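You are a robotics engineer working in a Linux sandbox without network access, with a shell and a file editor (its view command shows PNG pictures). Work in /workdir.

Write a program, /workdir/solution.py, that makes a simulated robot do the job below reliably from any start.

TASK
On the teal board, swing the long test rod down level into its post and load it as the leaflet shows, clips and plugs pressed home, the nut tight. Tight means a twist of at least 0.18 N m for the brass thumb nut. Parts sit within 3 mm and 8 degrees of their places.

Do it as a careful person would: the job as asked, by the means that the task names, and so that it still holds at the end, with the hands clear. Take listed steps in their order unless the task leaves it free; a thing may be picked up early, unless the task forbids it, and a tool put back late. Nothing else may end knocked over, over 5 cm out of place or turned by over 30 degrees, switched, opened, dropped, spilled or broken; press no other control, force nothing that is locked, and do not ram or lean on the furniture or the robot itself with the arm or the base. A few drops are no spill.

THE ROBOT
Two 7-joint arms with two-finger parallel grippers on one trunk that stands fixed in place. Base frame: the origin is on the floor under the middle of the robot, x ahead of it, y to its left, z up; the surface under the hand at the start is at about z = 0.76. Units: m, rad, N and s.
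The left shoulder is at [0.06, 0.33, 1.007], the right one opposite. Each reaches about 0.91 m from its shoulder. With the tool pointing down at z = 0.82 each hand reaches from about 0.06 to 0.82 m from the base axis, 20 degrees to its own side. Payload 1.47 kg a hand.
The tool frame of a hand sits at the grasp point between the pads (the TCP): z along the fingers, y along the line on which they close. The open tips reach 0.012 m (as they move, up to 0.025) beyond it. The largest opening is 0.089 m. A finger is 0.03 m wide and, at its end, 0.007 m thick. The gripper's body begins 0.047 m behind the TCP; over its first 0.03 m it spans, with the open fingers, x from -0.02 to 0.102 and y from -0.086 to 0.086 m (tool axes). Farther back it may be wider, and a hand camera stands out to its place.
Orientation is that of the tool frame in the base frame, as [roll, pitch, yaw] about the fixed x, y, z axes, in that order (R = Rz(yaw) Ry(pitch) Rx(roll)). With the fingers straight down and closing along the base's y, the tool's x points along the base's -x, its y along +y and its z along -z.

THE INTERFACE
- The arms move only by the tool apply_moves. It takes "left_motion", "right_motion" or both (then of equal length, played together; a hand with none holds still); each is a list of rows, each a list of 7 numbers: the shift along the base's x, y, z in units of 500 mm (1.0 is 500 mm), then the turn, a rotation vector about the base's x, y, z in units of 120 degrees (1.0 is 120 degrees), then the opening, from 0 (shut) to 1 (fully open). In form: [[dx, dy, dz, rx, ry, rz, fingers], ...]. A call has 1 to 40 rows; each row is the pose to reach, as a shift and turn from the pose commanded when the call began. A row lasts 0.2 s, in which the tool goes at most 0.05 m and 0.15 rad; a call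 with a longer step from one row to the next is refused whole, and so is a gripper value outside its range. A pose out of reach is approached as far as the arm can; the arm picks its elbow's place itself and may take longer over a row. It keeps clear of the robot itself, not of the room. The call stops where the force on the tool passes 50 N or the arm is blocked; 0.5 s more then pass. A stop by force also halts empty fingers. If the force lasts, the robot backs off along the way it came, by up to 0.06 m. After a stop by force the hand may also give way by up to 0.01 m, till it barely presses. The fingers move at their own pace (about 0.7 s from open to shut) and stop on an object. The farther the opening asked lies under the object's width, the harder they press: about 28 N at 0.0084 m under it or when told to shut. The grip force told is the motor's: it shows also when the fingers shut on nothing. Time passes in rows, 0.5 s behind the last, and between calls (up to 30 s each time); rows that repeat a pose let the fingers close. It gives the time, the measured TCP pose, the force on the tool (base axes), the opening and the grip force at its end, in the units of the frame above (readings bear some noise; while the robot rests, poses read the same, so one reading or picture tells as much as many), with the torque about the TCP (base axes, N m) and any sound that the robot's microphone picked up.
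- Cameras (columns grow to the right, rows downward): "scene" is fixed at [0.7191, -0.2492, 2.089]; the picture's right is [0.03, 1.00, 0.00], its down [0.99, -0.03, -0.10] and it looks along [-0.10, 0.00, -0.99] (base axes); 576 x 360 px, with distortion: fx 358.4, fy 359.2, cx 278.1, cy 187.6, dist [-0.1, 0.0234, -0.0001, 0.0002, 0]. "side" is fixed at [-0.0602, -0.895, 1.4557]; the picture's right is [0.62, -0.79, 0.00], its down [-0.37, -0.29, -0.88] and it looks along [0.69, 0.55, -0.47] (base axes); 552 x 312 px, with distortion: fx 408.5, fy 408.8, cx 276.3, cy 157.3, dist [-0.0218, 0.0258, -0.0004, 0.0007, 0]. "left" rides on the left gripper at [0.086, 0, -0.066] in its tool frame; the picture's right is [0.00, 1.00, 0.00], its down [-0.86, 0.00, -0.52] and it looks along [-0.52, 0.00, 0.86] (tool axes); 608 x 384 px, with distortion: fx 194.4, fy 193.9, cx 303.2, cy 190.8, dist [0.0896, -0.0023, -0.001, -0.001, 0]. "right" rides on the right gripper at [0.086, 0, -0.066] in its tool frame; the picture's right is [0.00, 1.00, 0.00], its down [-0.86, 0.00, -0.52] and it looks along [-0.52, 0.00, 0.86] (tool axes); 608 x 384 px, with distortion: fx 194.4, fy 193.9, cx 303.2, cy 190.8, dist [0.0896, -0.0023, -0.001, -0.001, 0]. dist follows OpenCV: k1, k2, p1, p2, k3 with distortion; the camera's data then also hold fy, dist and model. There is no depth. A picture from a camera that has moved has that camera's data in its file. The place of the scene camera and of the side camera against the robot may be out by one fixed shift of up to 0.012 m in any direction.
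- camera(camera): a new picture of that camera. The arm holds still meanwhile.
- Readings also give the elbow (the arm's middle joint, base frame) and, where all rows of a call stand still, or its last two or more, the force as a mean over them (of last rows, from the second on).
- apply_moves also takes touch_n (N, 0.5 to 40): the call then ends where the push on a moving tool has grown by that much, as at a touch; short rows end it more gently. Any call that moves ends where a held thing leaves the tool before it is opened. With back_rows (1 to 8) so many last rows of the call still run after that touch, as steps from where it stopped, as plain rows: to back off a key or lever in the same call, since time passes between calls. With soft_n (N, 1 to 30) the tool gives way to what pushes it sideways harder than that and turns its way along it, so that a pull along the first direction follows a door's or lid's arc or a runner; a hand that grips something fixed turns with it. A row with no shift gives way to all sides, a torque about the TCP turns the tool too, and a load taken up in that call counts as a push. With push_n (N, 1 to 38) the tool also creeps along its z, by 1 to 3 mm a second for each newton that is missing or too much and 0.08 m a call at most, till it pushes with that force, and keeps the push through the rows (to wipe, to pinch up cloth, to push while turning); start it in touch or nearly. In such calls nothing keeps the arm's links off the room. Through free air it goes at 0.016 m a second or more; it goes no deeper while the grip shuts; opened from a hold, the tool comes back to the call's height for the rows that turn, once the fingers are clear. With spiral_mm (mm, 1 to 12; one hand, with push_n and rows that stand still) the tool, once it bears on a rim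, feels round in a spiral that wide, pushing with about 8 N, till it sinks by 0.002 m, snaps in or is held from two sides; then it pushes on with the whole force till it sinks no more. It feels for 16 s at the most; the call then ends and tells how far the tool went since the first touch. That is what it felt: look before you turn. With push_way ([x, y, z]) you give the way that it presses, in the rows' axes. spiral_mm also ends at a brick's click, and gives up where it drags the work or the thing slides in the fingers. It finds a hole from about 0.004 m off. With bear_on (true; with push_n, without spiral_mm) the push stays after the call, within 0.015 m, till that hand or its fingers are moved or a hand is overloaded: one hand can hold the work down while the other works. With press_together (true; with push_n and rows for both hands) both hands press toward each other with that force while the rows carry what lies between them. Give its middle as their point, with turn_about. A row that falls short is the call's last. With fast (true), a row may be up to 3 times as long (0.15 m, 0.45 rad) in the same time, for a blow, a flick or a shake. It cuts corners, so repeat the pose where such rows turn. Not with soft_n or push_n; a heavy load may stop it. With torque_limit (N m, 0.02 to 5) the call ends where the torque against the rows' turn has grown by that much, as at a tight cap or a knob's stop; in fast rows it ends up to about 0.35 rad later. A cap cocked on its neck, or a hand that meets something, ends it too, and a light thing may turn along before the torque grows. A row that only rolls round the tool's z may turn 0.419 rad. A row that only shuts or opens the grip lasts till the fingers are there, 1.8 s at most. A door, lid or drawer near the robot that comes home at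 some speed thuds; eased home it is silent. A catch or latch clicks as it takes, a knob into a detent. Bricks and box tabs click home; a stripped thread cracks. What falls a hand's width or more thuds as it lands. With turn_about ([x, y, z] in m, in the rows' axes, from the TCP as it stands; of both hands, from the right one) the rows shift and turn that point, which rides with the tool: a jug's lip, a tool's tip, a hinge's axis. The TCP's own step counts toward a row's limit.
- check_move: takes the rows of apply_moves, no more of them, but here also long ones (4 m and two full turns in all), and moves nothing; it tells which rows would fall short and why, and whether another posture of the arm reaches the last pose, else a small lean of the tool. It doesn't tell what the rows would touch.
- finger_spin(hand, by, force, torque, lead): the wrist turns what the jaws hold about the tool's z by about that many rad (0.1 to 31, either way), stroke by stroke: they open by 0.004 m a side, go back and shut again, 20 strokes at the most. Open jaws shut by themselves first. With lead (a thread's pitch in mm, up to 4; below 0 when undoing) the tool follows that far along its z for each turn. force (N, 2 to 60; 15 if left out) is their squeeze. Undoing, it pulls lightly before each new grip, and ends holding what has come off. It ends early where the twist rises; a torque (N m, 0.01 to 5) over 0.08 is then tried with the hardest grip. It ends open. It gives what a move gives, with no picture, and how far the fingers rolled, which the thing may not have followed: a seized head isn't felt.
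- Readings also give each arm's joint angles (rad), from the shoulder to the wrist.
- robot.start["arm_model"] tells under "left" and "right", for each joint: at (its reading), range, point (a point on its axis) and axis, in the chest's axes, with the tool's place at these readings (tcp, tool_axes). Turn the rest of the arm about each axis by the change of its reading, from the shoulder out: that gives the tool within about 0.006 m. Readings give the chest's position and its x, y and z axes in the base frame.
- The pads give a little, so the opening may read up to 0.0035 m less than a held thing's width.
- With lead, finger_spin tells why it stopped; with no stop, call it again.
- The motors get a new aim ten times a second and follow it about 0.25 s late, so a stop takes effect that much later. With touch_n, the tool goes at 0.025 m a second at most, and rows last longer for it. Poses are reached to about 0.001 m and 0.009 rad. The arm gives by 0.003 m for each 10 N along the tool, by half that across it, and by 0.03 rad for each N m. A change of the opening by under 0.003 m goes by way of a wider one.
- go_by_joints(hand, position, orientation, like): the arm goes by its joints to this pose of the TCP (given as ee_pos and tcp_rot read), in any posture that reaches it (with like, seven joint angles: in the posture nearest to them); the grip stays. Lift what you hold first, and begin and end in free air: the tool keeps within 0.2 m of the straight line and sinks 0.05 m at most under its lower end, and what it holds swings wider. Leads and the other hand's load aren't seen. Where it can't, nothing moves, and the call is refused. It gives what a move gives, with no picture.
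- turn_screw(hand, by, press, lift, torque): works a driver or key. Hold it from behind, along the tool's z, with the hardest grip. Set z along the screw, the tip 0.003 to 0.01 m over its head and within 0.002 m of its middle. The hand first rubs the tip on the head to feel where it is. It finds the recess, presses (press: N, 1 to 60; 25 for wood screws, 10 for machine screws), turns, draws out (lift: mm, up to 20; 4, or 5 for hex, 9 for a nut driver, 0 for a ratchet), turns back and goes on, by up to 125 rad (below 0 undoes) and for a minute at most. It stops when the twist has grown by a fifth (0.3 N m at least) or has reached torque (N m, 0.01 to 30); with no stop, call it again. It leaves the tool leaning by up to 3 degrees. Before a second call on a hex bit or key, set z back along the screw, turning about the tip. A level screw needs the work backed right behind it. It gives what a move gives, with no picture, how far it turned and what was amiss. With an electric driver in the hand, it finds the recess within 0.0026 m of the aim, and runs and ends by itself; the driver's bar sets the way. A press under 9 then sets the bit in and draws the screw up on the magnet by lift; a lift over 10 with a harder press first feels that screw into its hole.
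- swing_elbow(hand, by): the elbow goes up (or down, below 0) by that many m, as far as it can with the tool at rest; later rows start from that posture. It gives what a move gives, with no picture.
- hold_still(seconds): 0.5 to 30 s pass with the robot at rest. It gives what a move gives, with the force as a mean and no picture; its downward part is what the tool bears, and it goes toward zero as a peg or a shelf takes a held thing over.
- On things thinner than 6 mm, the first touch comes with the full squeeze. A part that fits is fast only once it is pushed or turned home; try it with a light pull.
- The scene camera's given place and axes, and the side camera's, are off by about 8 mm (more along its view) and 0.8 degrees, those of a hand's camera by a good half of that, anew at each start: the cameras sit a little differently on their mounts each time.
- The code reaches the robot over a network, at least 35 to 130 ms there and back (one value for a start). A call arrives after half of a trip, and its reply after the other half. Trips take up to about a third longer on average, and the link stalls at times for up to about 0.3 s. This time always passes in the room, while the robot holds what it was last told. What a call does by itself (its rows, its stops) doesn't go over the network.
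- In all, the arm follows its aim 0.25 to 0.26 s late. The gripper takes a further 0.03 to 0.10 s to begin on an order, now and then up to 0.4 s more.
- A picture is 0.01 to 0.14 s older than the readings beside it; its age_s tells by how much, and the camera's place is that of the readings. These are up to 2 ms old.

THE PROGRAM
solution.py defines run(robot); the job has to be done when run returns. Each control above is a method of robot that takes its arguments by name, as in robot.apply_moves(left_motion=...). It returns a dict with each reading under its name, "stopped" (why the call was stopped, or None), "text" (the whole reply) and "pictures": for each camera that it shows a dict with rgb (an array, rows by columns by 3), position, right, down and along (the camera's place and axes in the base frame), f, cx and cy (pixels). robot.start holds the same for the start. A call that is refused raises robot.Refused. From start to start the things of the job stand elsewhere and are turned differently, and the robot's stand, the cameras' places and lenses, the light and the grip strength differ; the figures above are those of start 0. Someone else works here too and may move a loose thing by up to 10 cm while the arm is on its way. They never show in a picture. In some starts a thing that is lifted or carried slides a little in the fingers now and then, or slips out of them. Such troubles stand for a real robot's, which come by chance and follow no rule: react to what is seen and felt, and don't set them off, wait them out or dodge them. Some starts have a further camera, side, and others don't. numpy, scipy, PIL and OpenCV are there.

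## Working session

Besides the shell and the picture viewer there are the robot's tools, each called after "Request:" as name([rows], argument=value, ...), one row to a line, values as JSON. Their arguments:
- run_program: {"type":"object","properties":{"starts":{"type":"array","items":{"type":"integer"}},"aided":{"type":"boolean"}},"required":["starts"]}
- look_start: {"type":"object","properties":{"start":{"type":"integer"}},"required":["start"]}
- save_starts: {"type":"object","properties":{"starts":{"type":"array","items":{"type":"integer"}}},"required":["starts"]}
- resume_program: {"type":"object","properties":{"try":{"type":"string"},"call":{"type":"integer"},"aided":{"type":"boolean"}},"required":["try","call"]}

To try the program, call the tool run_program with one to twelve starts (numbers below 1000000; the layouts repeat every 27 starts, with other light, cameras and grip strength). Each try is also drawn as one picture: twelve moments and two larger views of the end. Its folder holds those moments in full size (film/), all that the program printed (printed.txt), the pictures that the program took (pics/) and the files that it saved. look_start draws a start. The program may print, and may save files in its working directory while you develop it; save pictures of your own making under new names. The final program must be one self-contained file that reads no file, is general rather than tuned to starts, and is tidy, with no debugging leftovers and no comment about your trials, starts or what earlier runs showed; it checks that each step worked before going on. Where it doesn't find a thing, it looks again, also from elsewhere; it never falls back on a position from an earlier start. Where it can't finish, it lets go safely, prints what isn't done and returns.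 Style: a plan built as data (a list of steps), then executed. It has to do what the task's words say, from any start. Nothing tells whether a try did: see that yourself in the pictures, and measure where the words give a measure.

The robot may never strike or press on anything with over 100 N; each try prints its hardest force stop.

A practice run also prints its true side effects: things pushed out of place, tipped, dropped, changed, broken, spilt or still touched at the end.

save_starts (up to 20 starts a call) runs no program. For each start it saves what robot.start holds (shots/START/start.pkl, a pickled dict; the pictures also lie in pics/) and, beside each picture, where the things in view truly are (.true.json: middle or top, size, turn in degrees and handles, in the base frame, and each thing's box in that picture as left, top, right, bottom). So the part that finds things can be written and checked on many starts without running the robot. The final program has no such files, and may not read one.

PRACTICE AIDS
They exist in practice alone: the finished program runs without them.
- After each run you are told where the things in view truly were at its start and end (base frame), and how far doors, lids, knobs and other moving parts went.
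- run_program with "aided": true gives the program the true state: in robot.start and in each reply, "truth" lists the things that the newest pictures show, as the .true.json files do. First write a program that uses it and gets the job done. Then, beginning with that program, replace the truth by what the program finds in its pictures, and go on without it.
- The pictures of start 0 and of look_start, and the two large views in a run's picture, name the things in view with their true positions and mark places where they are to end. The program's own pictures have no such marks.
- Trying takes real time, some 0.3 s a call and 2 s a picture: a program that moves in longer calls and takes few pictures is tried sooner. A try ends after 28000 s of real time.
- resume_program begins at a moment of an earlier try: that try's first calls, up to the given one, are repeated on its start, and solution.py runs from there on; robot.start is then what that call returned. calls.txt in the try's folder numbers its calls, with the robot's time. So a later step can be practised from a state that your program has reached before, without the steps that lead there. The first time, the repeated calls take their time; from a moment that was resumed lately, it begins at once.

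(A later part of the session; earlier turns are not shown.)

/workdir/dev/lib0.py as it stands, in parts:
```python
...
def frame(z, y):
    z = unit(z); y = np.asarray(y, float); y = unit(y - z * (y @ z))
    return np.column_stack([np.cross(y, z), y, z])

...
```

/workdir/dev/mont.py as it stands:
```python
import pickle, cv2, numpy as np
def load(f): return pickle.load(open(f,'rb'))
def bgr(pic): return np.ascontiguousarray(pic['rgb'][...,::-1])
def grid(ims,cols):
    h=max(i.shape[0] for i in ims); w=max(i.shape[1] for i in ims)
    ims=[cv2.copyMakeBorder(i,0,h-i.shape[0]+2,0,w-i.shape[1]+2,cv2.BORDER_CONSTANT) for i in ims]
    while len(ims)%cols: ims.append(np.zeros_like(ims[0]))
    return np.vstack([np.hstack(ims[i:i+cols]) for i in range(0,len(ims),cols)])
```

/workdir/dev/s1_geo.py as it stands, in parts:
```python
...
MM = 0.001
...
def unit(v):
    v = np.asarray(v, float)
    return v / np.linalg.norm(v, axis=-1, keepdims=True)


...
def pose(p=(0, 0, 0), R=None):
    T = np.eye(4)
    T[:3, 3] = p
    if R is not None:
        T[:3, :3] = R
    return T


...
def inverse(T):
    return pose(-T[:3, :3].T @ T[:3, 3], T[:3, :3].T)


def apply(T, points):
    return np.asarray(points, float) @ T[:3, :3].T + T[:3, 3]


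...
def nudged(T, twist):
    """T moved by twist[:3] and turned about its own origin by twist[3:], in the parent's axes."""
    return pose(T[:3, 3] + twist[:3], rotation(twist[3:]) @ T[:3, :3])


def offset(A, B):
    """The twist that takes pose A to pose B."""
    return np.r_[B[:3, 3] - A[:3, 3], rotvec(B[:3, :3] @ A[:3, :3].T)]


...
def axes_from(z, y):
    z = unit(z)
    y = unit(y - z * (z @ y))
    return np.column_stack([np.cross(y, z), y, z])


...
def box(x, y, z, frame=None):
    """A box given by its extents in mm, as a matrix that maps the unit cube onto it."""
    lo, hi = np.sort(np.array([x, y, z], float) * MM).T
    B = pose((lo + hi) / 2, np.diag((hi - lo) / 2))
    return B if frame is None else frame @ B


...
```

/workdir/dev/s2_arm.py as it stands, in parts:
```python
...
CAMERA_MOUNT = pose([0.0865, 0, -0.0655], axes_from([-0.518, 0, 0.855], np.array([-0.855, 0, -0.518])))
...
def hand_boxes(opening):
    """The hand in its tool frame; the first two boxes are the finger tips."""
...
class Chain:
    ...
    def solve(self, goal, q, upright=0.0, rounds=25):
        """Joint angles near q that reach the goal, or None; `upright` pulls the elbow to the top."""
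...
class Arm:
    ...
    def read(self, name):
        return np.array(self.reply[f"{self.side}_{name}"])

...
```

Request:
run_program(starts=[12], aided=true)

```text
start 12: the program crashed; ended at 257 s after 90 calls; force stops 0; side effects: none; picture: runs/005_start12/film.png
truly, at the start (base frame, m): large test weight middle [0.493, 0.345, 0.766], turned 166.0 degrees; medium test weight middle [0.621, 0.252, 0.777], turned -133.0 degrees; small test weight middle [0.35, -0.245, 0.774], turned 103.0 degrees; forked rest post middle [0.525, -0.29, 0.814], turned -90.0 degrees; weight saddle middle [0.373, 0.246, 0.807], turned -2.0 degrees; brass thumb nut middle [0.395, -0.007, 0.779], turned 86.0 degrees; clip-on bubble level middle [0.411, 0.094, 0.786], turned -94.0 degrees; power link plug middle [0.504, -0.39, 0.778], turned 154.0 degrees; long test rod middle [0.515, -0.08, 0.977], turned to 54.8 degrees (shut 0.0, open 55.0); torque stand middle [0.53, -0.03, 0.882], turned -90.0 degrees; torque test kit board middle [0.495, -0.03, 0.775], turned -90.0 degrees; red motor switch middle [0.688, -0.26, 0.878], turned to 12.0 degrees (shut -12.0, open 12.0); black switch box middle [0.688, -0.26, 0.865], turned -90.0 degrees; red battery lead middle [0.743, -0.1, 0.88]
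truly, at the end (base frame, m): large test weight middle [0.493, 0.345, 0.766], turned 166.0 degrees; medium test weight middle [0.621, 0.252, 0.777], turned -133.0 degrees; small test weight middle [0.35, -0.245, 0.774], turned 103.0 degrees; forked rest post middle [0.525, -0.29, 0.814], turned -90.0 degrees; weight saddle middle [0.373, 0.246, 0.807], turned -2.0 degrees; brass thumb nut middle [0.395, -0.007, 0.779], turned 86.0 degrees; clip-on bubble level middle [0.411, 0.094, 0.786], turned -94.0 degrees; power link plug middle [0.504, -0.39, 0.778], turned 154.0 degrees; torque test leaflet middle [0.76, 0.25, 0.893], turned -90.0 degrees; torque test kit board middle [0.495, -0.03, 0.775], turned -90.0 degrees
truly, parts that move: long test rod turns from 0 (shut) to 55 (open) degrees: 54.8 at the start, 54.8 to 54.8 on the way, 54.8 at the end; red motor switch turns from -12 (shut) to 12 (open) degrees: 12 at the start, 12 to 12 on the way, 12 at the end; yellow pointer turns from 0 (shut) to 140 (open) degrees: 97 at the start, 97 to 97 on the way, 97 at the end
free way for the left hand
rod1 no free way for the left hand
rod1 no free way for the left hand
rod1 no free way for the left hand
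rod1 no free way for the left hand
rod1 no free way for the left hand
rod1 no free way for the left hand
rod1 no free way for the left hand
rod1 no free way for the left hand
rod1 no free way for the left hand
rod1 no free way for the left hand
rod1 no free way for the left hand
rod1 no free way for the left hand
rod1 no free way for the left hand
rod1 no free way for the left hand
rod1 no free way for the left hand
rod1 no free way for the left hand
rod1 no free way for the left hand
rod1 no free way for the left hand
rod1 no free way for the left hand
rod1 no free way for the left hand
rod1 no free way for the left hand
rod1 no free way for the left hand
rod1 no free way for the left hand
rod1 no free way for the left hand
rod1 no free way for the left hand
rod1 no free way for the left hand
rod1 no free way for the left hand
rod1 no free way for the left hand
rod1 no free way for the left hand
rod1 no free way for the left hand
rod1 no free way for the left hand
rod1 no free way for the left hand
rod1 no free way for the left hand
rod1 no free way for the left hand
rod1 no free way for the left hand
rod1 no free way for the left hand
rod1 no free way for the left hand
rod1 no free way for the left hand
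rod1 no free way for the left hand
rod1 no free way for the left hand
rod1 no free way for the left hand
rod1 no free way for the left hand
rod1 no free way for the left hand
rod1 no free way for the left hand
rod1 no free way for the left hand
rod1 no free way for the left hand
rod1 no free way for the left hand
rod1 no free way for the left hand
rod1 no free way for the left hand
rod1 no free way for the left hand
rod1 no free way for the left hand
rod1 no free way for the left hand
rod1 no free way for the left hand
rod1 no free way for the left hand
rod1 no view
Traceback (most recent call last):
  File "solution.py", line 417, in run
    exec(PLAN, dict(globals(), **locals()))
    ~~~~^^^^^^^^^^^^^^^^^^^^^^^^^^^^^^^^^^^
  File "<string>", line 31, in <module>
  File "solution.py", line 329, in travel
    raise Trouble(f"no free way for the {self.side} hand")
<run_path>.Trouble: no free way for the left hand
```

```bash
cd /workdir; uniq -c runs/005_start12/printed.txt | cut -c1-130 | head -50; python3 - <<'E'
import sys; sys.path.insert(0,'dev')
from mont import *
import glob,os
fs=['sock0','sock1','post0','post1','post2','motor0','motor1','Rov1','Lov1']
ims=[]
for n in fs:
    im=bgr(load(f'runs/005_start12/{n}.pkl')['pic'])[::-1,::-1].copy(); cv2.putText(im,n,(5,20),0,.7,(0,255,255),2); ims.append(im)
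cv2.imwrite('view/a.png',grid(ims,3))
E
```

```text
      1 Rov0 0 0 0 [ 1.9  0.6  0.4 -2.  -4.7  4.1] [ 0.3 -0.  -0.3 -0.  -0.1  0.   0.1] 1.9
      1 Rov1 0 0 0 [-1.9 -0.1 -0.5  2.4 -3.2  0. ] [ 0.2  0.  -0.2 -0.  -0.1  0.   0.1] 1.9
      1 Rov2 0 0 0 [ 0.7 -0.3  0.1  3.   2.1 -6.4] [-0.2 -0.   0.2  0.   0.1 -0.  -0.1] 2.3
      1 Rov3 0.01 0 0 [-0.4  0.1 -1.  -1.3  0.   4.1] [-0.4 -0.   0.4 -0.   0.1  0.  -0.1] 2.9
      1 sock0 0.07 30 -20 [ 1.2 -0.4  0.8 -3.6  1.5 -1.5] [ 0.5 -0.  -0.6 -0.  -0.3  0.   0.2] 7.4
      1 sock1 0.04 -30 -20 [-1.2  1.   0.6  3.   3.7  0.7] [-0.2  0.   0.2 -0.   0.   0.  -0. ] 8.4
      1 post0 0.01 30 0 [ 0.4 -0.7 -0.5 -3.5 -3.1 -0. ] [-0.7  0.1  0.7 -0.1  0.3  0.1 -0.3] 2.1
      1 post1 0 0 0 [ 0.5  0.7  0.5 -3.9  3.1  1. ] [ 0.1 -0.  -0.1  0.   0.   0.  -0. ] 3.1
      1 post2 0 0 0 [-0.7 -0.9 -1.  -6.5 -0.1  2.6] [-0.1  0.   0.1 -0.  -0.   0.   0. ] 6.0
      1 motor0 0 0 0 [ 1.   0.1 -0.1  7.6 -4.6  4.6] [-0.5 -0.1  0.5  0.   0.3 -0.2 -0.2] 3.8
      1 motor1 0 0 0 [-1.2  0.3 -0.1 -6.9 -5.7 -0. ] [-0.4  0.   0.4 -0.  -0.  -0.   0. ] 6.9
      1 nut0 0.01 0 -20 [-0.4 -0.2  0.7 -0.8 -3.3 -0.4] [-0.4  0.   0.4 -0.  -0.1  0.   0.1] 10.8
      1 nut1 0 0 0 [ 0.1  0.  -0.7  0.8  1.2 -0.6] [-0.2  0.   0.2 -0.  -0.1  0.   0.1] 3.0
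      1 nut2 0 0 0 [ 0.7 -0.1  0.9 -1.5  0.6  1.9] [-0.2  0.   0.2  0.  -0.  -0.   0. ] 4.3
      1 level0 0 0 0 [ 0.1  0.7  0.   3.5  0.2 -2.8] [-0.3  0.   0.3 -0.  -0.1  0.1  0. ] 6.2
      1 level1 0 0 10 [-0.6 -0.7 -0.8 -1.1 -1.1  1. ] [-0.1  0.   0.2 -0.  -0.1  0.   0.1] 2.4
      1 level2 0.01 0 -10 [ 0.7  0.2 -0.   1.9  0.6 -0.4] [-0.5  0.1  0.5 -0.  -0.4  0.1  0.2] 2.2
      1 level3 0.01 0 0 [-0.5 -0.5  1.2  3.1 -1.3  0.2] [-0.4  0.1  0.5 -0.  -0.1 -0.1 -0. ] 4.9
      1 plug0 0 0 20 [ 0.2 -0.2 -0.8  0.4  4.1 -1. ] [ 0.2  0.  -0.2  0.   0.1 -0.  -0.1] 11.0
      1 plug1 0 -30 10 [ 0.7  1.2 -0.1 -1.5  5.8  1.8] [ 0.4  0.  -0.5  0.   0.2 -0.1 -0.1] 3.7
      1 plug2 0 0 0 [-0.2 -0.2  0.9 -2.4  3.8 -1.9] [ 0.6  0.1 -0.6 -0.   0.1  0.1 -0.1] 5.1
      1 plug3 0 0 0 [-0.5  0.1  0.2 -0.5  0.   3.5] [ 0.3  0.  -0.3 -0.   0.2  0.  -0.1] 5.9
      1 small0 0.02 0 -10 [-0.1 -0.3 -0.9 -0.9 -3.7 -0.4] [ 0.1 -0.  -0.1 -0.  -0.   0.   0. ] 3.9
      1 small1 0 0 0 [ 0.2  0.4  0.3  3.6 -0.1 -0.1] [-0.3 -0.   0.3  0.   0.  -0.  -0. ] 3.5
      1 small2 0 0 0 [-1.   0.4 -0.   3.1 -1.9 -1.2] [-0.3  0.   0.3 -0.   0.1  0.1 -0. ] 5.2
      1 Lov0 0 0 0 [ 0.8 -1.   1.3 -4.2  2.1 -2.4] [ 0.5 -0.  -0.5 -0.  -0.2  0.   0.1] 3.1
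      1 Lov1 0 0 0 [-0.2  0.8 -1.   2.   3.  -0.4] [ 0.5 -0.  -0.4  0.  -0.2 -0.   0.1] 3.0
      1 Lov2 0 0 0 [ 0.4  0.  -0.3  1.2  1.   1.8] [ 0.1 -0.  -0.1  0.  -0.  -0.   0. ] 2.0
      1 Lov3 0 0 0 [-0.  -1.1 -0.   2.5  2.6  1.7] [ 0.1 -0.  -0.1  0.  -0.  -0.   0. ] 2.6
      1 saddle0 0 15 0 [-0.6  1.   0.3  2.9 -1.5  2.9] [ 0.9  0.1 -0.9  0.   0.   0.4 -0.2] 5.4
      1 saddle1 0 0 0 [-0.4 -0.8  0.5 -2.  -5.6  0.8] [ 0.   0.  -0.1 -0.   0.  -0.  -0. ] 2.2
      1 saddle2 0 0 0 [ 1.1  0.5 -1.7 -4.6  4.1  0.7] [ 0.2 -0.  -0.2  0.   0.   0.  -0. ] 3.0
      1 saddle3 0 0 0 [ 0.1 -0.9  2.3  4.9  2.2 -2.8] [ 0.4 -0.  -0.4  0.  -0.  -0.   0. ] 2.0
      1 saddle4 0 0 0 [-0.3  0.9 -0.6  2.6 -2.5 -3.7] [ 0.4  0.  -0.4 -0.   0.   0.  -0. ] 4.0
      1 large0 0.02 0 0 [-0.1  0.7  0.3 -1.2  1.7  0.6] [ 0.3  0.  -0.3 -0.   0.2  0.  -0.1] 1.5
     55 large1 no free way for the left hand
      1 large1 no view
     11 medium0 no free way for the left hand
      1 medium0 no view
     72 medium1 no free way for the left hand
      1 medium1 no view
     20 psock0 no free way for the left hand
      1 psock0 no view
     48 psock1 no free way for the left hand
      1 psock1 no view
    124 rod0 no free way for the left hand
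      1 rod0 no view
     87 rod1 no free way for the left hand
      1 rod1 no view
      1 Traceback (most recent call last):
```

View /workdir/view/a.png

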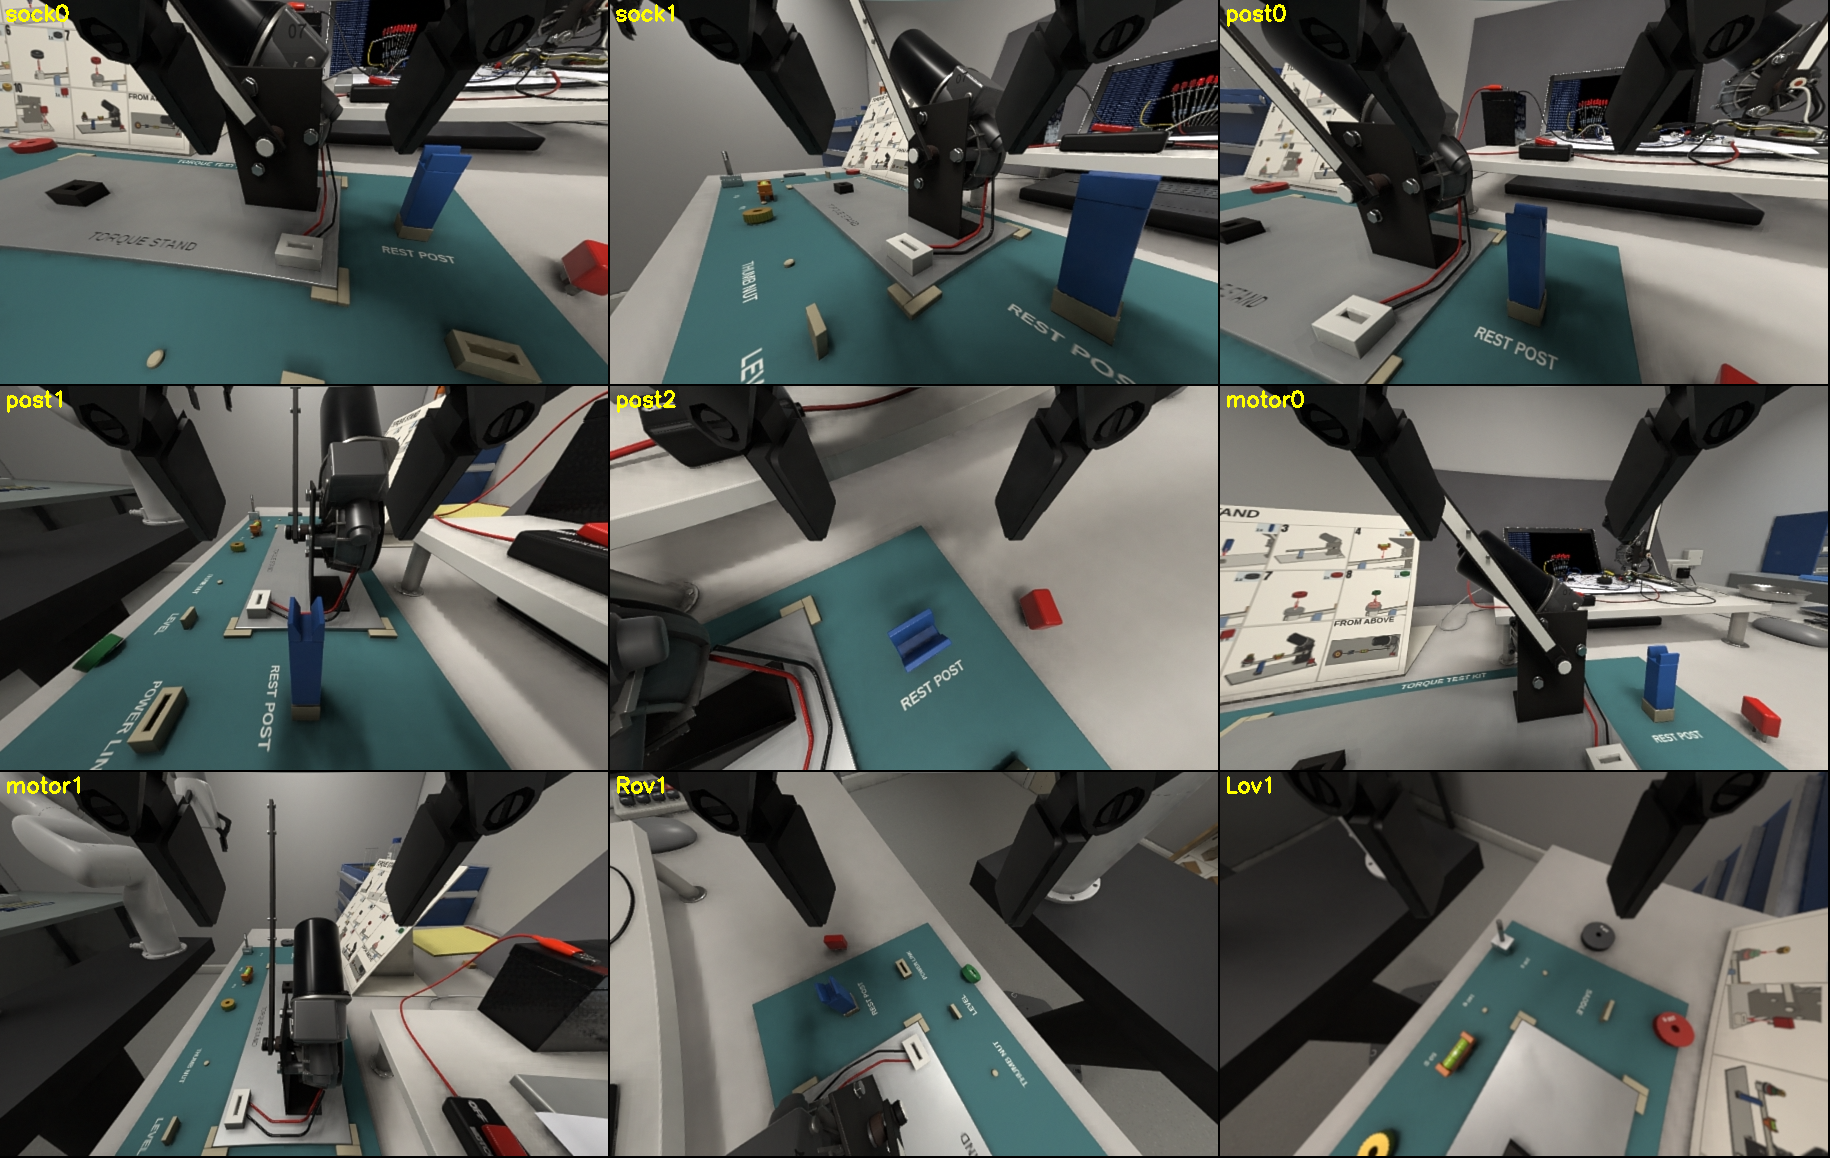

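```bash
cd /workdir
cat >> dev/mont.py <<'E'
def proj(pic,P):
    Rc=np.array([pic['right'],pic['down'],pic['along']])
    Q=(np.atleast_2d(P)-pic['position'])@Rc.T
    return cv2.projectPoints(Q,np.zeros(3),np.zeros(3),np.array([[pic['f'],0,pic['cx']],[0,pic['fy'],pic['cy']],[0,0,1]]),pic['dist'])[0].reshape(-1,2)
def label(im,n):
    im=np.ascontiguousarray(im); cv2.putText(im,str(n),(5,16),0,.55,(0,255,255),1); return im
E
python3 - <<'E'
import sys; sys.path.insert(0,'dev')
from mont import *
ims=[]
C={'nut':[.395,-.007,.779],'level':[.411,.094,.786],'plug':[.504,-.39,.778],'small':[.35,-.245,.774],'saddle':[.373,.246,.807],'large':[.493,.345,.766]}
for n in 'nut0 nut1 level0 level1 level2 level3 plug0 plug1 plug2 small0 small2 large0 saddle0 saddle1 saddle2 saddle3 saddle4 nut2'.split():
    pic=load(f'runs/005_start12/{n}.pkl')['pic']; u,v=proj(pic,np.array(C[n[:-1]]))[0]
    im=cv2.getRectSubPix(bgr(pic),(140,170),(float(u),float(v)))[::-1,::-1]
    im=(255*(im/255.)**.75).astype(np.uint8)
    ims.append(label(cv2.resize(im,None,fx=2.1,fy=2.1,interpolation=cv2.INTER_CUBIC),n))
cv2.imwrite('view/a.png',grid(ims,6))
E
```

```text
(no output)
```

View /workdir/view/a.png

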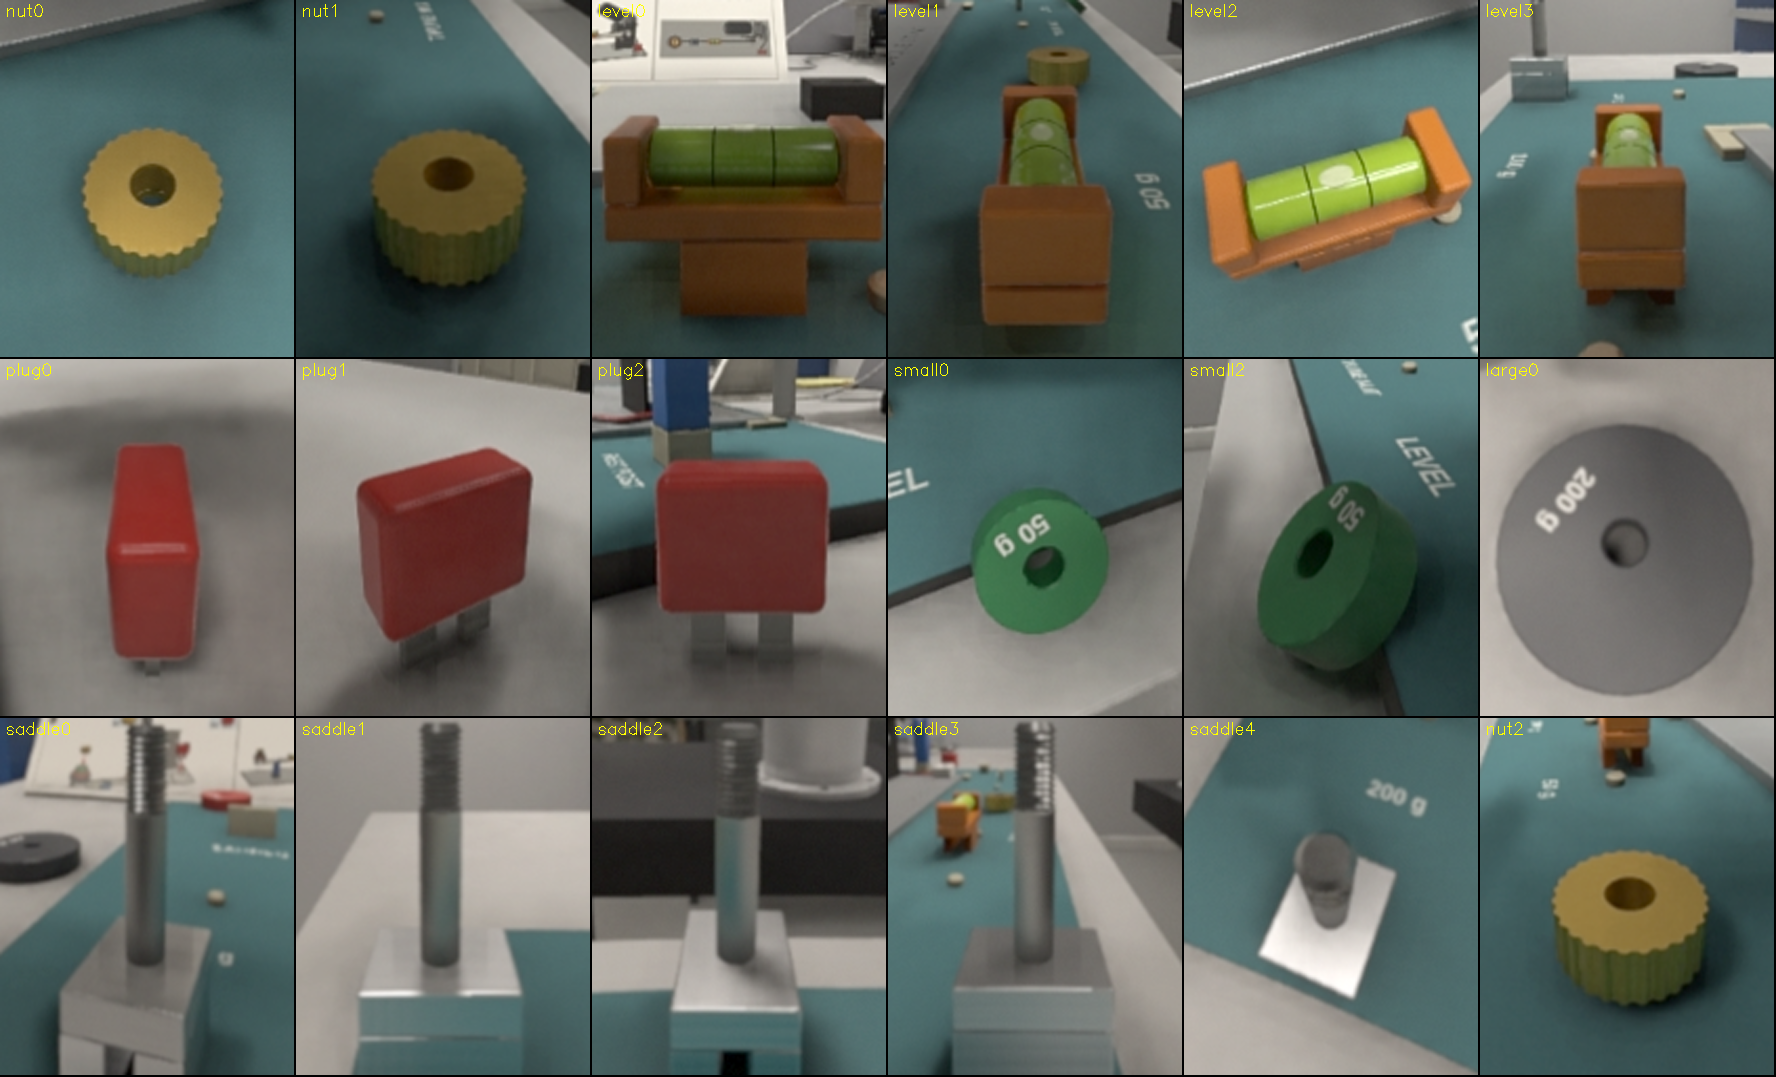

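```bash
cd /workdir
cat > dev/s3_vis.py <<'E'

# ---------------------------------------------------------------- models and pictures

def tube(diameter, along, axis=2, at=(0, 0, 0)):
    """A cylinder along one axis (sizes in mm), as a matrix that maps the unit cylinder onto it."""
    R = np.roll(np.eye(3), 2 - axis, axis=1)
    centre = np.array(at, float) + R[:, 2] * np.mean(along)
    return pose(centre * MM, R * [diameter, diameter, abs(along[1] - along[0])] * MM / 2)


def hidden(points, eye, boxes=(), tubes=()):
    """Which points have a solid between themselves and the eye."""
    blocked = np.zeros(len(points), bool)
    for solids, is_round in ((boxes, False), (tubes, True)):
        if len(solids) == 0 or len(points) == 0:
            continue
        into = np.linalg.inv(solids)
        start = points @ into[:, :3, :3].swapaxes(1, 2) + into[:, None, :3, 3]
        way = (into[:, :3, :3] @ eye + into[:, :3, 3])[:, None] - start
        way = np.where(np.abs(way) < 1e-9, 1e-9, way)
        middle, half = -start / way, 1 / np.abs(way)
        if is_round:
            a = (way[..., :2] ** 2).sum(-1)
            mid = -(start[..., :2] * way[..., :2]).sum(-1) / a
            square = mid ** 2 - ((start[..., :2] ** 2).sum(-1) - 1) / a
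            middle[..., :2] = mid[..., None]
            half[..., :2] = np.where(square > 0, np.sqrt(np.abs(square)), -1)[..., None]
        enter, leave = (middle - half).max(-1), (middle + half).min(-1)
        blocked |= (np.maximum(enter, 0) < np.minimum(leave, 1)).any(0)
    return blocked


class Shape:
    """A thing made of boxes and cylinders, with the edges that a camera can see on it."""

    def __init__(self, boxes=(), tubes=(), loops=(), rounding=0.0, spacing=1.5):
        self.boxes, self.tubes = np.reshape(boxes, (-1, 4, 4)), np.reshape(tubes, (-1, 4, 4))
        self.rounding, self.spacing = rounding * MM, spacing * MM
        edges = [edge for B in self.boxes for edge in self.box_edges(B)]
        edges += [self.ring(C, end, False) for C in self.tubes for end in (-1, 1)]
        edges += [edge for kind, M in loops for edge in (
            [self.ring(M, 1, True)] if kind == "ring" else self.face_edges(M))]
        self.points, self.tangents, self.face_a, self.face_b, self.radii = map(np.concatenate, zip(*edges))
        self.cores = [self.shrunk(S, by) for S, by in ((self.boxes, 0.3 * self.rounding + 5e-5), (self.tubes, 5e-5))]
        outer = self.points + unit(self.face_a + self.face_b) * self.radii[:, None]
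        self.hull = outer[::2]

    @staticmethod
    def shrunk(solids, by):
        out = solids.copy()
        out[:, :3, :3] *= 1 - by / np.linalg.norm(solids[:, :3, :3], axis=1, keepdims=True)
        return out

    def run(self, middle, half, a, b, radius):
        count = max(1, int(2 * np.linalg.norm(half) / self.spacing))
        points = middle + ((np.arange(count) + 0.5) / count * 2 - 1)[:, None] * half
        return (points, *(np.tile(v, (count, 1)) for v in (unit(half), a, b)), np.full(count, radius))

    def box_edges(self, B):
        axes, r = unit(B[:3, :3].T), self.rounding
        halves = B[:3, :3].T - r * axes
        return [self.run(B[:3, 3] + s * halves[i - 1] + t * halves[i - 2], halves[i], s * axes[i - 1], t * axes[i - 2], r)
                for i in range(3) for s in (-1, 1) for t in (-1, 1)]

    def face_edges(self, B):
        up = unit(B[:3, 2])
        return [self.run(B[:3, 3] + B[:3, 2] + s * B[:3, 1 - i], B[:3, i], up, up, 0.0) for i in range(2) for s in (-1, 1)]

    def ring(self, C, end, flat):
        count = int(2 * np.pi * np.linalg.norm(C[:3, 0]) / self.spacing)
        angles = np.arange(count) * 2 * np.pi / count
        out = np.outer(np.cos(angles), C[:3, 0]) + np.outer(np.sin(angles), C[:3, 1])
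        up = np.tile(unit(C[:3, 2]) * end, (count, 1))
        return C[:3, 3] + end * C[:3, 2] + out, np.cross(up, unit(out)), up, up if flat else unit(out), np.zeros(count)

    def outline(self, eye):
        """Visible edge points, their tangents and outward normals, and which of them lie on the silhouette."""
        view = unit(eye - self.points)
        a, b = (view * self.face_a).sum(1), (view * self.face_b).sum(1)
        out = unit(np.cross(self.tangents, view) + 1e-9)
        bisector = unit(self.face_a + self.face_b)
        out *= np.where((out * bisector).sum(1) < 0, -1, 1)[:, None]
        rim = np.minimum(a, b) < 0.05
        points = self.points + np.where(rim[:, None], out, bisector) * self.radii[:, None]
        keep = np.maximum(a, b) > 0.05
        found = [(points[keep], self.tangents[keep], out[keep], rim[keep], np.where(rim[:, None], out, bisector)[keep])]
        for C in self.tubes:
            x, y, _ = apply(np.linalg.inv(C), eye)
            for s in (-1, 1) if np.hypot(x, y) > 1.2 else ():
                angle = np.arctan2(y, x) + s * np.arccos(1 / np.hypot(x, y))
                side = C[:3, 0] * np.cos(angle) + C[:3, 1] * np.sin(angle)
                points, tangents, out, _, _ = self.run(C[:3, 3] + side, C[:3, 2], unit(side), side, 0.0)
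                found.append((points, tangents, out, np.ones(len(points), bool), out))
        points, tangents, out, rim, lift = map(np.concatenate, zip(*found))
        seen = ~hidden(points + lift * 0.25 * MM, eye, *self.cores)
        points, tangents, out, rim = points[seen], tangents[seen], out[seen], rim[seen]
        beyond = points + out * 0.7 * MM
        rim &= ~hidden(beyond, beyond + unit(points.mean(0) - eye) * 0.2, *self.cores) if len(points) else rim
        return points, tangents, out, rim


class Picture:
    """A camera picture; `carrier @ mount()` is the camera's pose (x right, y down, z along the view)."""

    def __init__(self, data, carrier=None, mount=None, blockers=()):
        self.rgb = np.asarray(data["rgb"])[..., :3].astype(np.float32)
        given = pose(data["position"], axes_from(data["along"], np.array(data["down"])))
        self.carrier = given if carrier is None else carrier
        self.mount = mount or (lambda: np.eye(4))
        self.focal = np.array([data["f"], data.get("fy", data["f"])])
        self.centre = np.array([data["cx"], data["cy"]])
        self.lens = np.array(data.get("dist", np.zeros(5)), float)
        self.blockers = np.reshape(blockers, (-1, 4, 4))
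        self.tones = cv2.GaussianBlur(np.sqrt(self.rgb + 6) * 16, (0, 0), 0.6)
        self.layers = {}

    @property
    def camera(self):
        return self.carrier @ self.mount()

    @property
    def eye(self):
        return self.camera[:3, 3]

    def pixels(self, local):
        """Pixel positions of points given in the camera's frame."""
        x, y = np.moveaxis(np.clip(local[..., :2] / np.maximum(local[..., 2:], 1e-3), -2.5, 2.5), -1, 0)
        k1, k2, p1, p2, k3 = self.lens
        r = x * x + y * y
        radial = 1 + r * (k1 + r * (k2 + r * k3))
        bent = [x * radial + 2 * p1 * x * y + p2 * (r + 2 * x * x), y * radial + p1 * (r + 2 * y * y) + 2 * p2 * x * y]
        return np.stack(bent, -1) * self.focal + self.centre

    def project(self, points):
        return self.pixels(apply(inverse(self.camera), points))

    def rays(self, pixels):
        K = np.array([[self.focal[0], 0, self.centre[0]], [0, self.focal[1], self.centre[1]], [0, 0, 1]])
        stop = (cv2.TERM_CRITERIA_COUNT, 20, 0)
        flat = cv2.undistortPointsIter(np.reshape(pixels, (-1, 1, 2)).astype(float), K, self.lens, None, None, stop)[:, 0]
        return unit(np.c_[flat, np.ones(len(flat))]) @ self.camera[:3, :3].T

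    def inside(self, pixels, border=3):
        return ((pixels > border) & (pixels < np.array(self.rgb.shape[1::-1]) - 1 - border)).all(-1)

    def sees(self, points):
        return self.inside(self.project(points)) & ~hidden(points, self.eye, self.blockers)


def sample(image, pixels):
    """Values of an image at an array of pixel positions."""
    flat = np.reshape(pixels, (-1, 2)).astype(np.float32)
    padded = np.resize(flat, (len(flat) // 1000 + 1, 1000, 2))
    values = cv2.remap(image, padded, None, cv2.INTER_LINEAR, borderMode=cv2.BORDER_REPLICATE)
    return values.reshape(-1, *image.shape[2:])[:len(flat)].reshape(np.shape(pixels)[:-1] + image.shape[2:])


def contour(picture, shape, T, blocked=True):
    """The shape's edges as the picture should show them: model points, pixels, pixel normals, silhouette flags."""
    local = inverse(picture.camera) @ T
    points, tangents, out, rim = shape.outline(inverse(local)[:3, 3])
    at = picture.pixels(apply(local, points))
    along = picture.pixels(apply(local, points + tangents * MM)) - at
    normals = unit(along[:, ::-1] * [1, -1] + 1e-9)
    outward = ((picture.pixels(apply(local, points + out * MM)) - at) * normals).sum(1)
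    normals *= np.where(outward < 0, -1, 1)[:, None]
    keep = picture.inside(at) & (np.linalg.norm(along, axis=1) > 0.3 * np.abs(outward))
    if blocked:
        keep &= ~hidden(apply(T, points), picture.eye, picture.blockers)
    return points[keep], at[keep], normals[keep], rim[keep]


def find_edges(image, at, normals, reach):
    """Along each normal, the offset (pixels) and strength of the likeliest edge within reach."""
    step = max(0.5, reach / 12)
    offsets = np.arange(-np.ceil(reach / step) - 2, np.ceil(reach / step) + 3) * step
    grid = at[:, None] + offsets[None, :, None] * normals[:, None]
    across = normals[:, None, ::-1] * [1, -1]
    values = sum(sample(image, grid + s * across) for s in (-1, 0, 1)).reshape(len(at), len(offsets), -1) / 3
    slope = np.linalg.norm(values[:, 2:] - values[:, :-2], axis=2) / (2 * step)
    before, here, after = slope[:, :-2], slope[:, 1:-1], slope[:, 2:]
    peaks = np.where((here >= before) & (here > after), here, 0)
    best = np.argmax(np.sqrt(peaks) * np.exp(-(offsets[2:-2] / reach) ** 2), 1)
    rows = np.arange(len(at))
    a, b, c = before[rows, best], here[rows, best], after[rows, best]
    return offsets[2:-2][best] + step * np.clip(0.5 * (a - c) / (a - 2 * b + c - 1e-6), -1, 1), peaks[rows, best]


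def align(views, place, spread, reaches, layer=None):
    """Fit parameters so that model edges fall on picture edges.

    views: (picture, shape) pairs. place(x, i): pose of view i's shape in its camera's frame.
    spread: prior standard deviations of x about zero. layer: a colour mask to follow instead of the tones.
    """
    x, spread = np.zeros(len(spread)), np.asarray(spread, float)
    for reach in reaches:
        rows, misses, weights = [], [], []
        for i, (picture, shape) in enumerate(views):
            local = place(x, i)
            points, at, normals, rim = contour(picture, shape, picture.camera @ local, not getattr(shape, "own", False))
            if layer:
                points, at, normals, rim = points[rim], at[rim], normals[rim], rim[rim]
            if len(points) < 4:
                continue
            miss, strength = find_edges(layer(picture) * 100 if layer else picture.tones, at, normals, reach)
            moved = picture.pixels(np.array([apply(place(x + d, i), points) for d in np.eye(len(x)) * 1e-5]))
            rows.append(((moved - at) * normals).sum(2).T / 1e-5)
            misses.append(miss)
            weights.append(np.clip(strength / 8, 0, 1) ** 2 * np.where(rim, 1, 0.5))
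        if not rows:
            break
        J, miss, weight = np.vstack(rows), np.concatenate(misses), np.concatenate(weights)
        change = np.zeros(len(x))
        for scale in (1.0, 0.5, 0.3, 0.2):
            w = weight / (1 + ((miss - J @ change) / max(0.35, reach * scale)) ** 2) / max(1.0, reach / 2) ** 2
            change = np.linalg.solve(J.T * w @ J + np.diag(spread ** -2.0), J.T @ (w * miss) - x / spread ** 2)
        x = x + change
    return x

E
cat > dev/tools.py <<'E'
import sys, pickle, numpy as np, cv2, types, glob, os
sys.path.insert(0, '/workdir/dev')
from mont import load, bgr, grid, label
for f in ['s1_geo', 's2_arm', 's3_vis', 's4_models']:
    if os.path.exists(f'/workdir/dev/{f}.py'): exec(open(f'/workdir/dev/{f}.py').read())
def draw(pic, items, centre=None, size=None, zoom=2, gamma=.75, flip=True):
    h, w = pic.rgb.shape[:2]
    if centre is None: c = np.array([(w - 1) / 2, (h - 1) / 2]); size = (w, h)
    else: c = pic.project(np.array(centre))
    s = -1 if flip else 1
    W, H = int(size[0] * zoom), int(size[1] * zoom)
    M = np.array([[s * zoom, 0, (W - 1) / 2 - s * zoom * c[0]], [0, s * zoom, (H - 1) / 2 - s * zoom * c[1]]])
    im = cv2.warpAffine((255 * (pic.rgb[..., ::-1] / 255) ** gamma).astype(np.uint8), M, (W, H), flags=cv2.INTER_CUBIC)
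    for shape, T in items:
        _, at, _, rim = contour(pic, shape, T, not getattr(shape, 'own', False))
        for p, r in zip(at @ M[:, :2].T + M[:, 2], rim):
            cv2.circle(im, tuple(int(v) for v in np.round(p * 16)), 12, (255, 0, 255) if r else (0, 255, 255), -1, cv2.LINE_AA, 4)
    return im
def ortho(pic, origin, u, v, nu, nv, res):
    a, b = np.meshgrid(np.arange(*nu, res), np.arange(*nv, res))
    P = np.asarray(origin) + a[..., None] * MM * np.asarray(u) + b[..., None] * MM * np.asarray(v)
    return (255 * (sample(pic.rgb, pic.project(P))[..., ::-1] / 255) ** .75).astype(np.uint8).copy()
def ruled(im, nu, nv, res, step):
    im = im.copy()
    for a in np.arange(np.ceil(nu[0] / step) * step, max(nu), step):
        x = int(round((a - nu[0]) / res)); im[::4, min(x, im.shape[1] - 1)] = (0, 0, 255); cv2.putText(im, f'{a:g}', (x + 2, 10), 0, .35, (0, 255, 255))
    for b in np.arange(np.ceil(nv[0] / step) * step, max(nv), step):
        y = int(round((b - nv[0]) / res)); im[min(y, im.shape[0] - 1), ::4] = (0, 0, 255); cv2.putText(im, f'{b:g}', (0, y - 2), 0, .35, (0, 255, 255))
    return im
E
cat > dev/cal5.py <<'E'
# feature-based bundle adjustment of the hand camera mounts of an exploration run
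from tools import *
from scipy.optimize import least_squares
def pictures(run, mounts):
    out = {}
    for f in sorted(glob.glob(f'/workdir/runs/{run}/*.pkl')):
        d = load(f); side = d['side']
        p = Picture(d['pic'], d['tool'], lambda side=side: mounts[side], d['tool'] @ hand_boxes(d['open'])[:6]); p.d = d
        out[os.path.basename(f)[:-4]] = p
    return out
if __name__ == '__main__':
    run = sys.argv[1]
    mounts = {'left': CAMERA_MOUNT, 'right': CAMERA_MOUNT}
    P = pictures(run, mounts)
    p = next(iter(P.values())); print(np.round(inverse(p.carrier) @ Picture(p.d['pic']).carrier, 4), np.round(CAMERA_MOUNT, 4))
    B = pose(p.d['B'])
    board = Shape(loops=[('face', box((-140, 140), (-330, 330), (760, 772)))], spacing=4)
    teal = lambda p: cv2.GaussianBlur(np.clip(((p.rgb[..., 1] + p.rgb[..., 2]) / 2 - p.rgb[..., 0]) / (p.rgb.mean(2) + 10) * 3, 0, 1), (0, 0), 1)
    for side in mounts:
        ps = [p for p in P.values() if p.d['side'] == side]
        if not ps: continue
        for k, reaches in enumerate([(10, 10, 6, 4), (3, 2, 2, 1.5, 1.5)]):
            M = mounts[side]
            for p in ps: p.keep = p.tones
            if k == 0:
                for p in ps: p.tones = teal(p) * 100
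            x = align([(p, board) for p in ps], lambda x, i: inverse(ps[i].carrier @ nudged(M, x)) @ B, [.01] * 3 + [.02] * 3, reaches)
            for p in ps: p.tones = p.keep
            mounts[side] = nudged(M, x); print(side, np.round(offset(CAMERA_MOUNT, mounts[side]) * 1000, 2))
    pickle.dump(mounts, open(f'/workdir/runs/{run}/mounts.pk', 'wb'))
E
cd dev; python3 cal5.py 005_start12; python3 - <<'E'
from cal5 import *
mounts=load('/workdir/runs/005_start12/mounts.pk'); P=pictures('005_start12',mounts); B=P['Rov0'].d['B']
a=ruled(ortho(P['Rov1'],B+[0,0,.772],Y,X,(-340,20),(-150,150),.42),(-340,20),(-150,150),.42,20)
b=ruled(ortho(P['Lov2'],B+[0,0,.772],Y,X,(-20,340),(-150,150),.42),(-20,340),(-150,150),.42,20)
cv2.imwrite('../view/a.png',grid([a,b],2))
E
```

```text
[[ 2.000e-04 -8.559e-01 -5.172e-01  8.660e-02]
 [ 1.000e+00  6.000e-04 -6.000e-04 -1.000e-04]
 [ 8.000e-04 -5.172e-01  8.559e-01 -6.630e-02]
 [ 0.000e+00  0.000e+00  0.000e+00  1.000e+00]] [[ 0.     -0.8553 -0.5182  0.0865]
 [ 1.      0.      0.      0.    ]
 [ 0.     -0.5182  0.8553 -0.0655]
 [ 0.      0.      0.      1.    ]]
left [-4.16  0.02  2.44  2.28  5.63 -6.44]
left [-3.86 -0.17  4.23  1.92  4.39 -6.91]
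right [-5.94  0.38  0.46 -1.25  9.51  1.88]
right [-5.98  0.15  0.99 -2.01 10.03  1.55]
```

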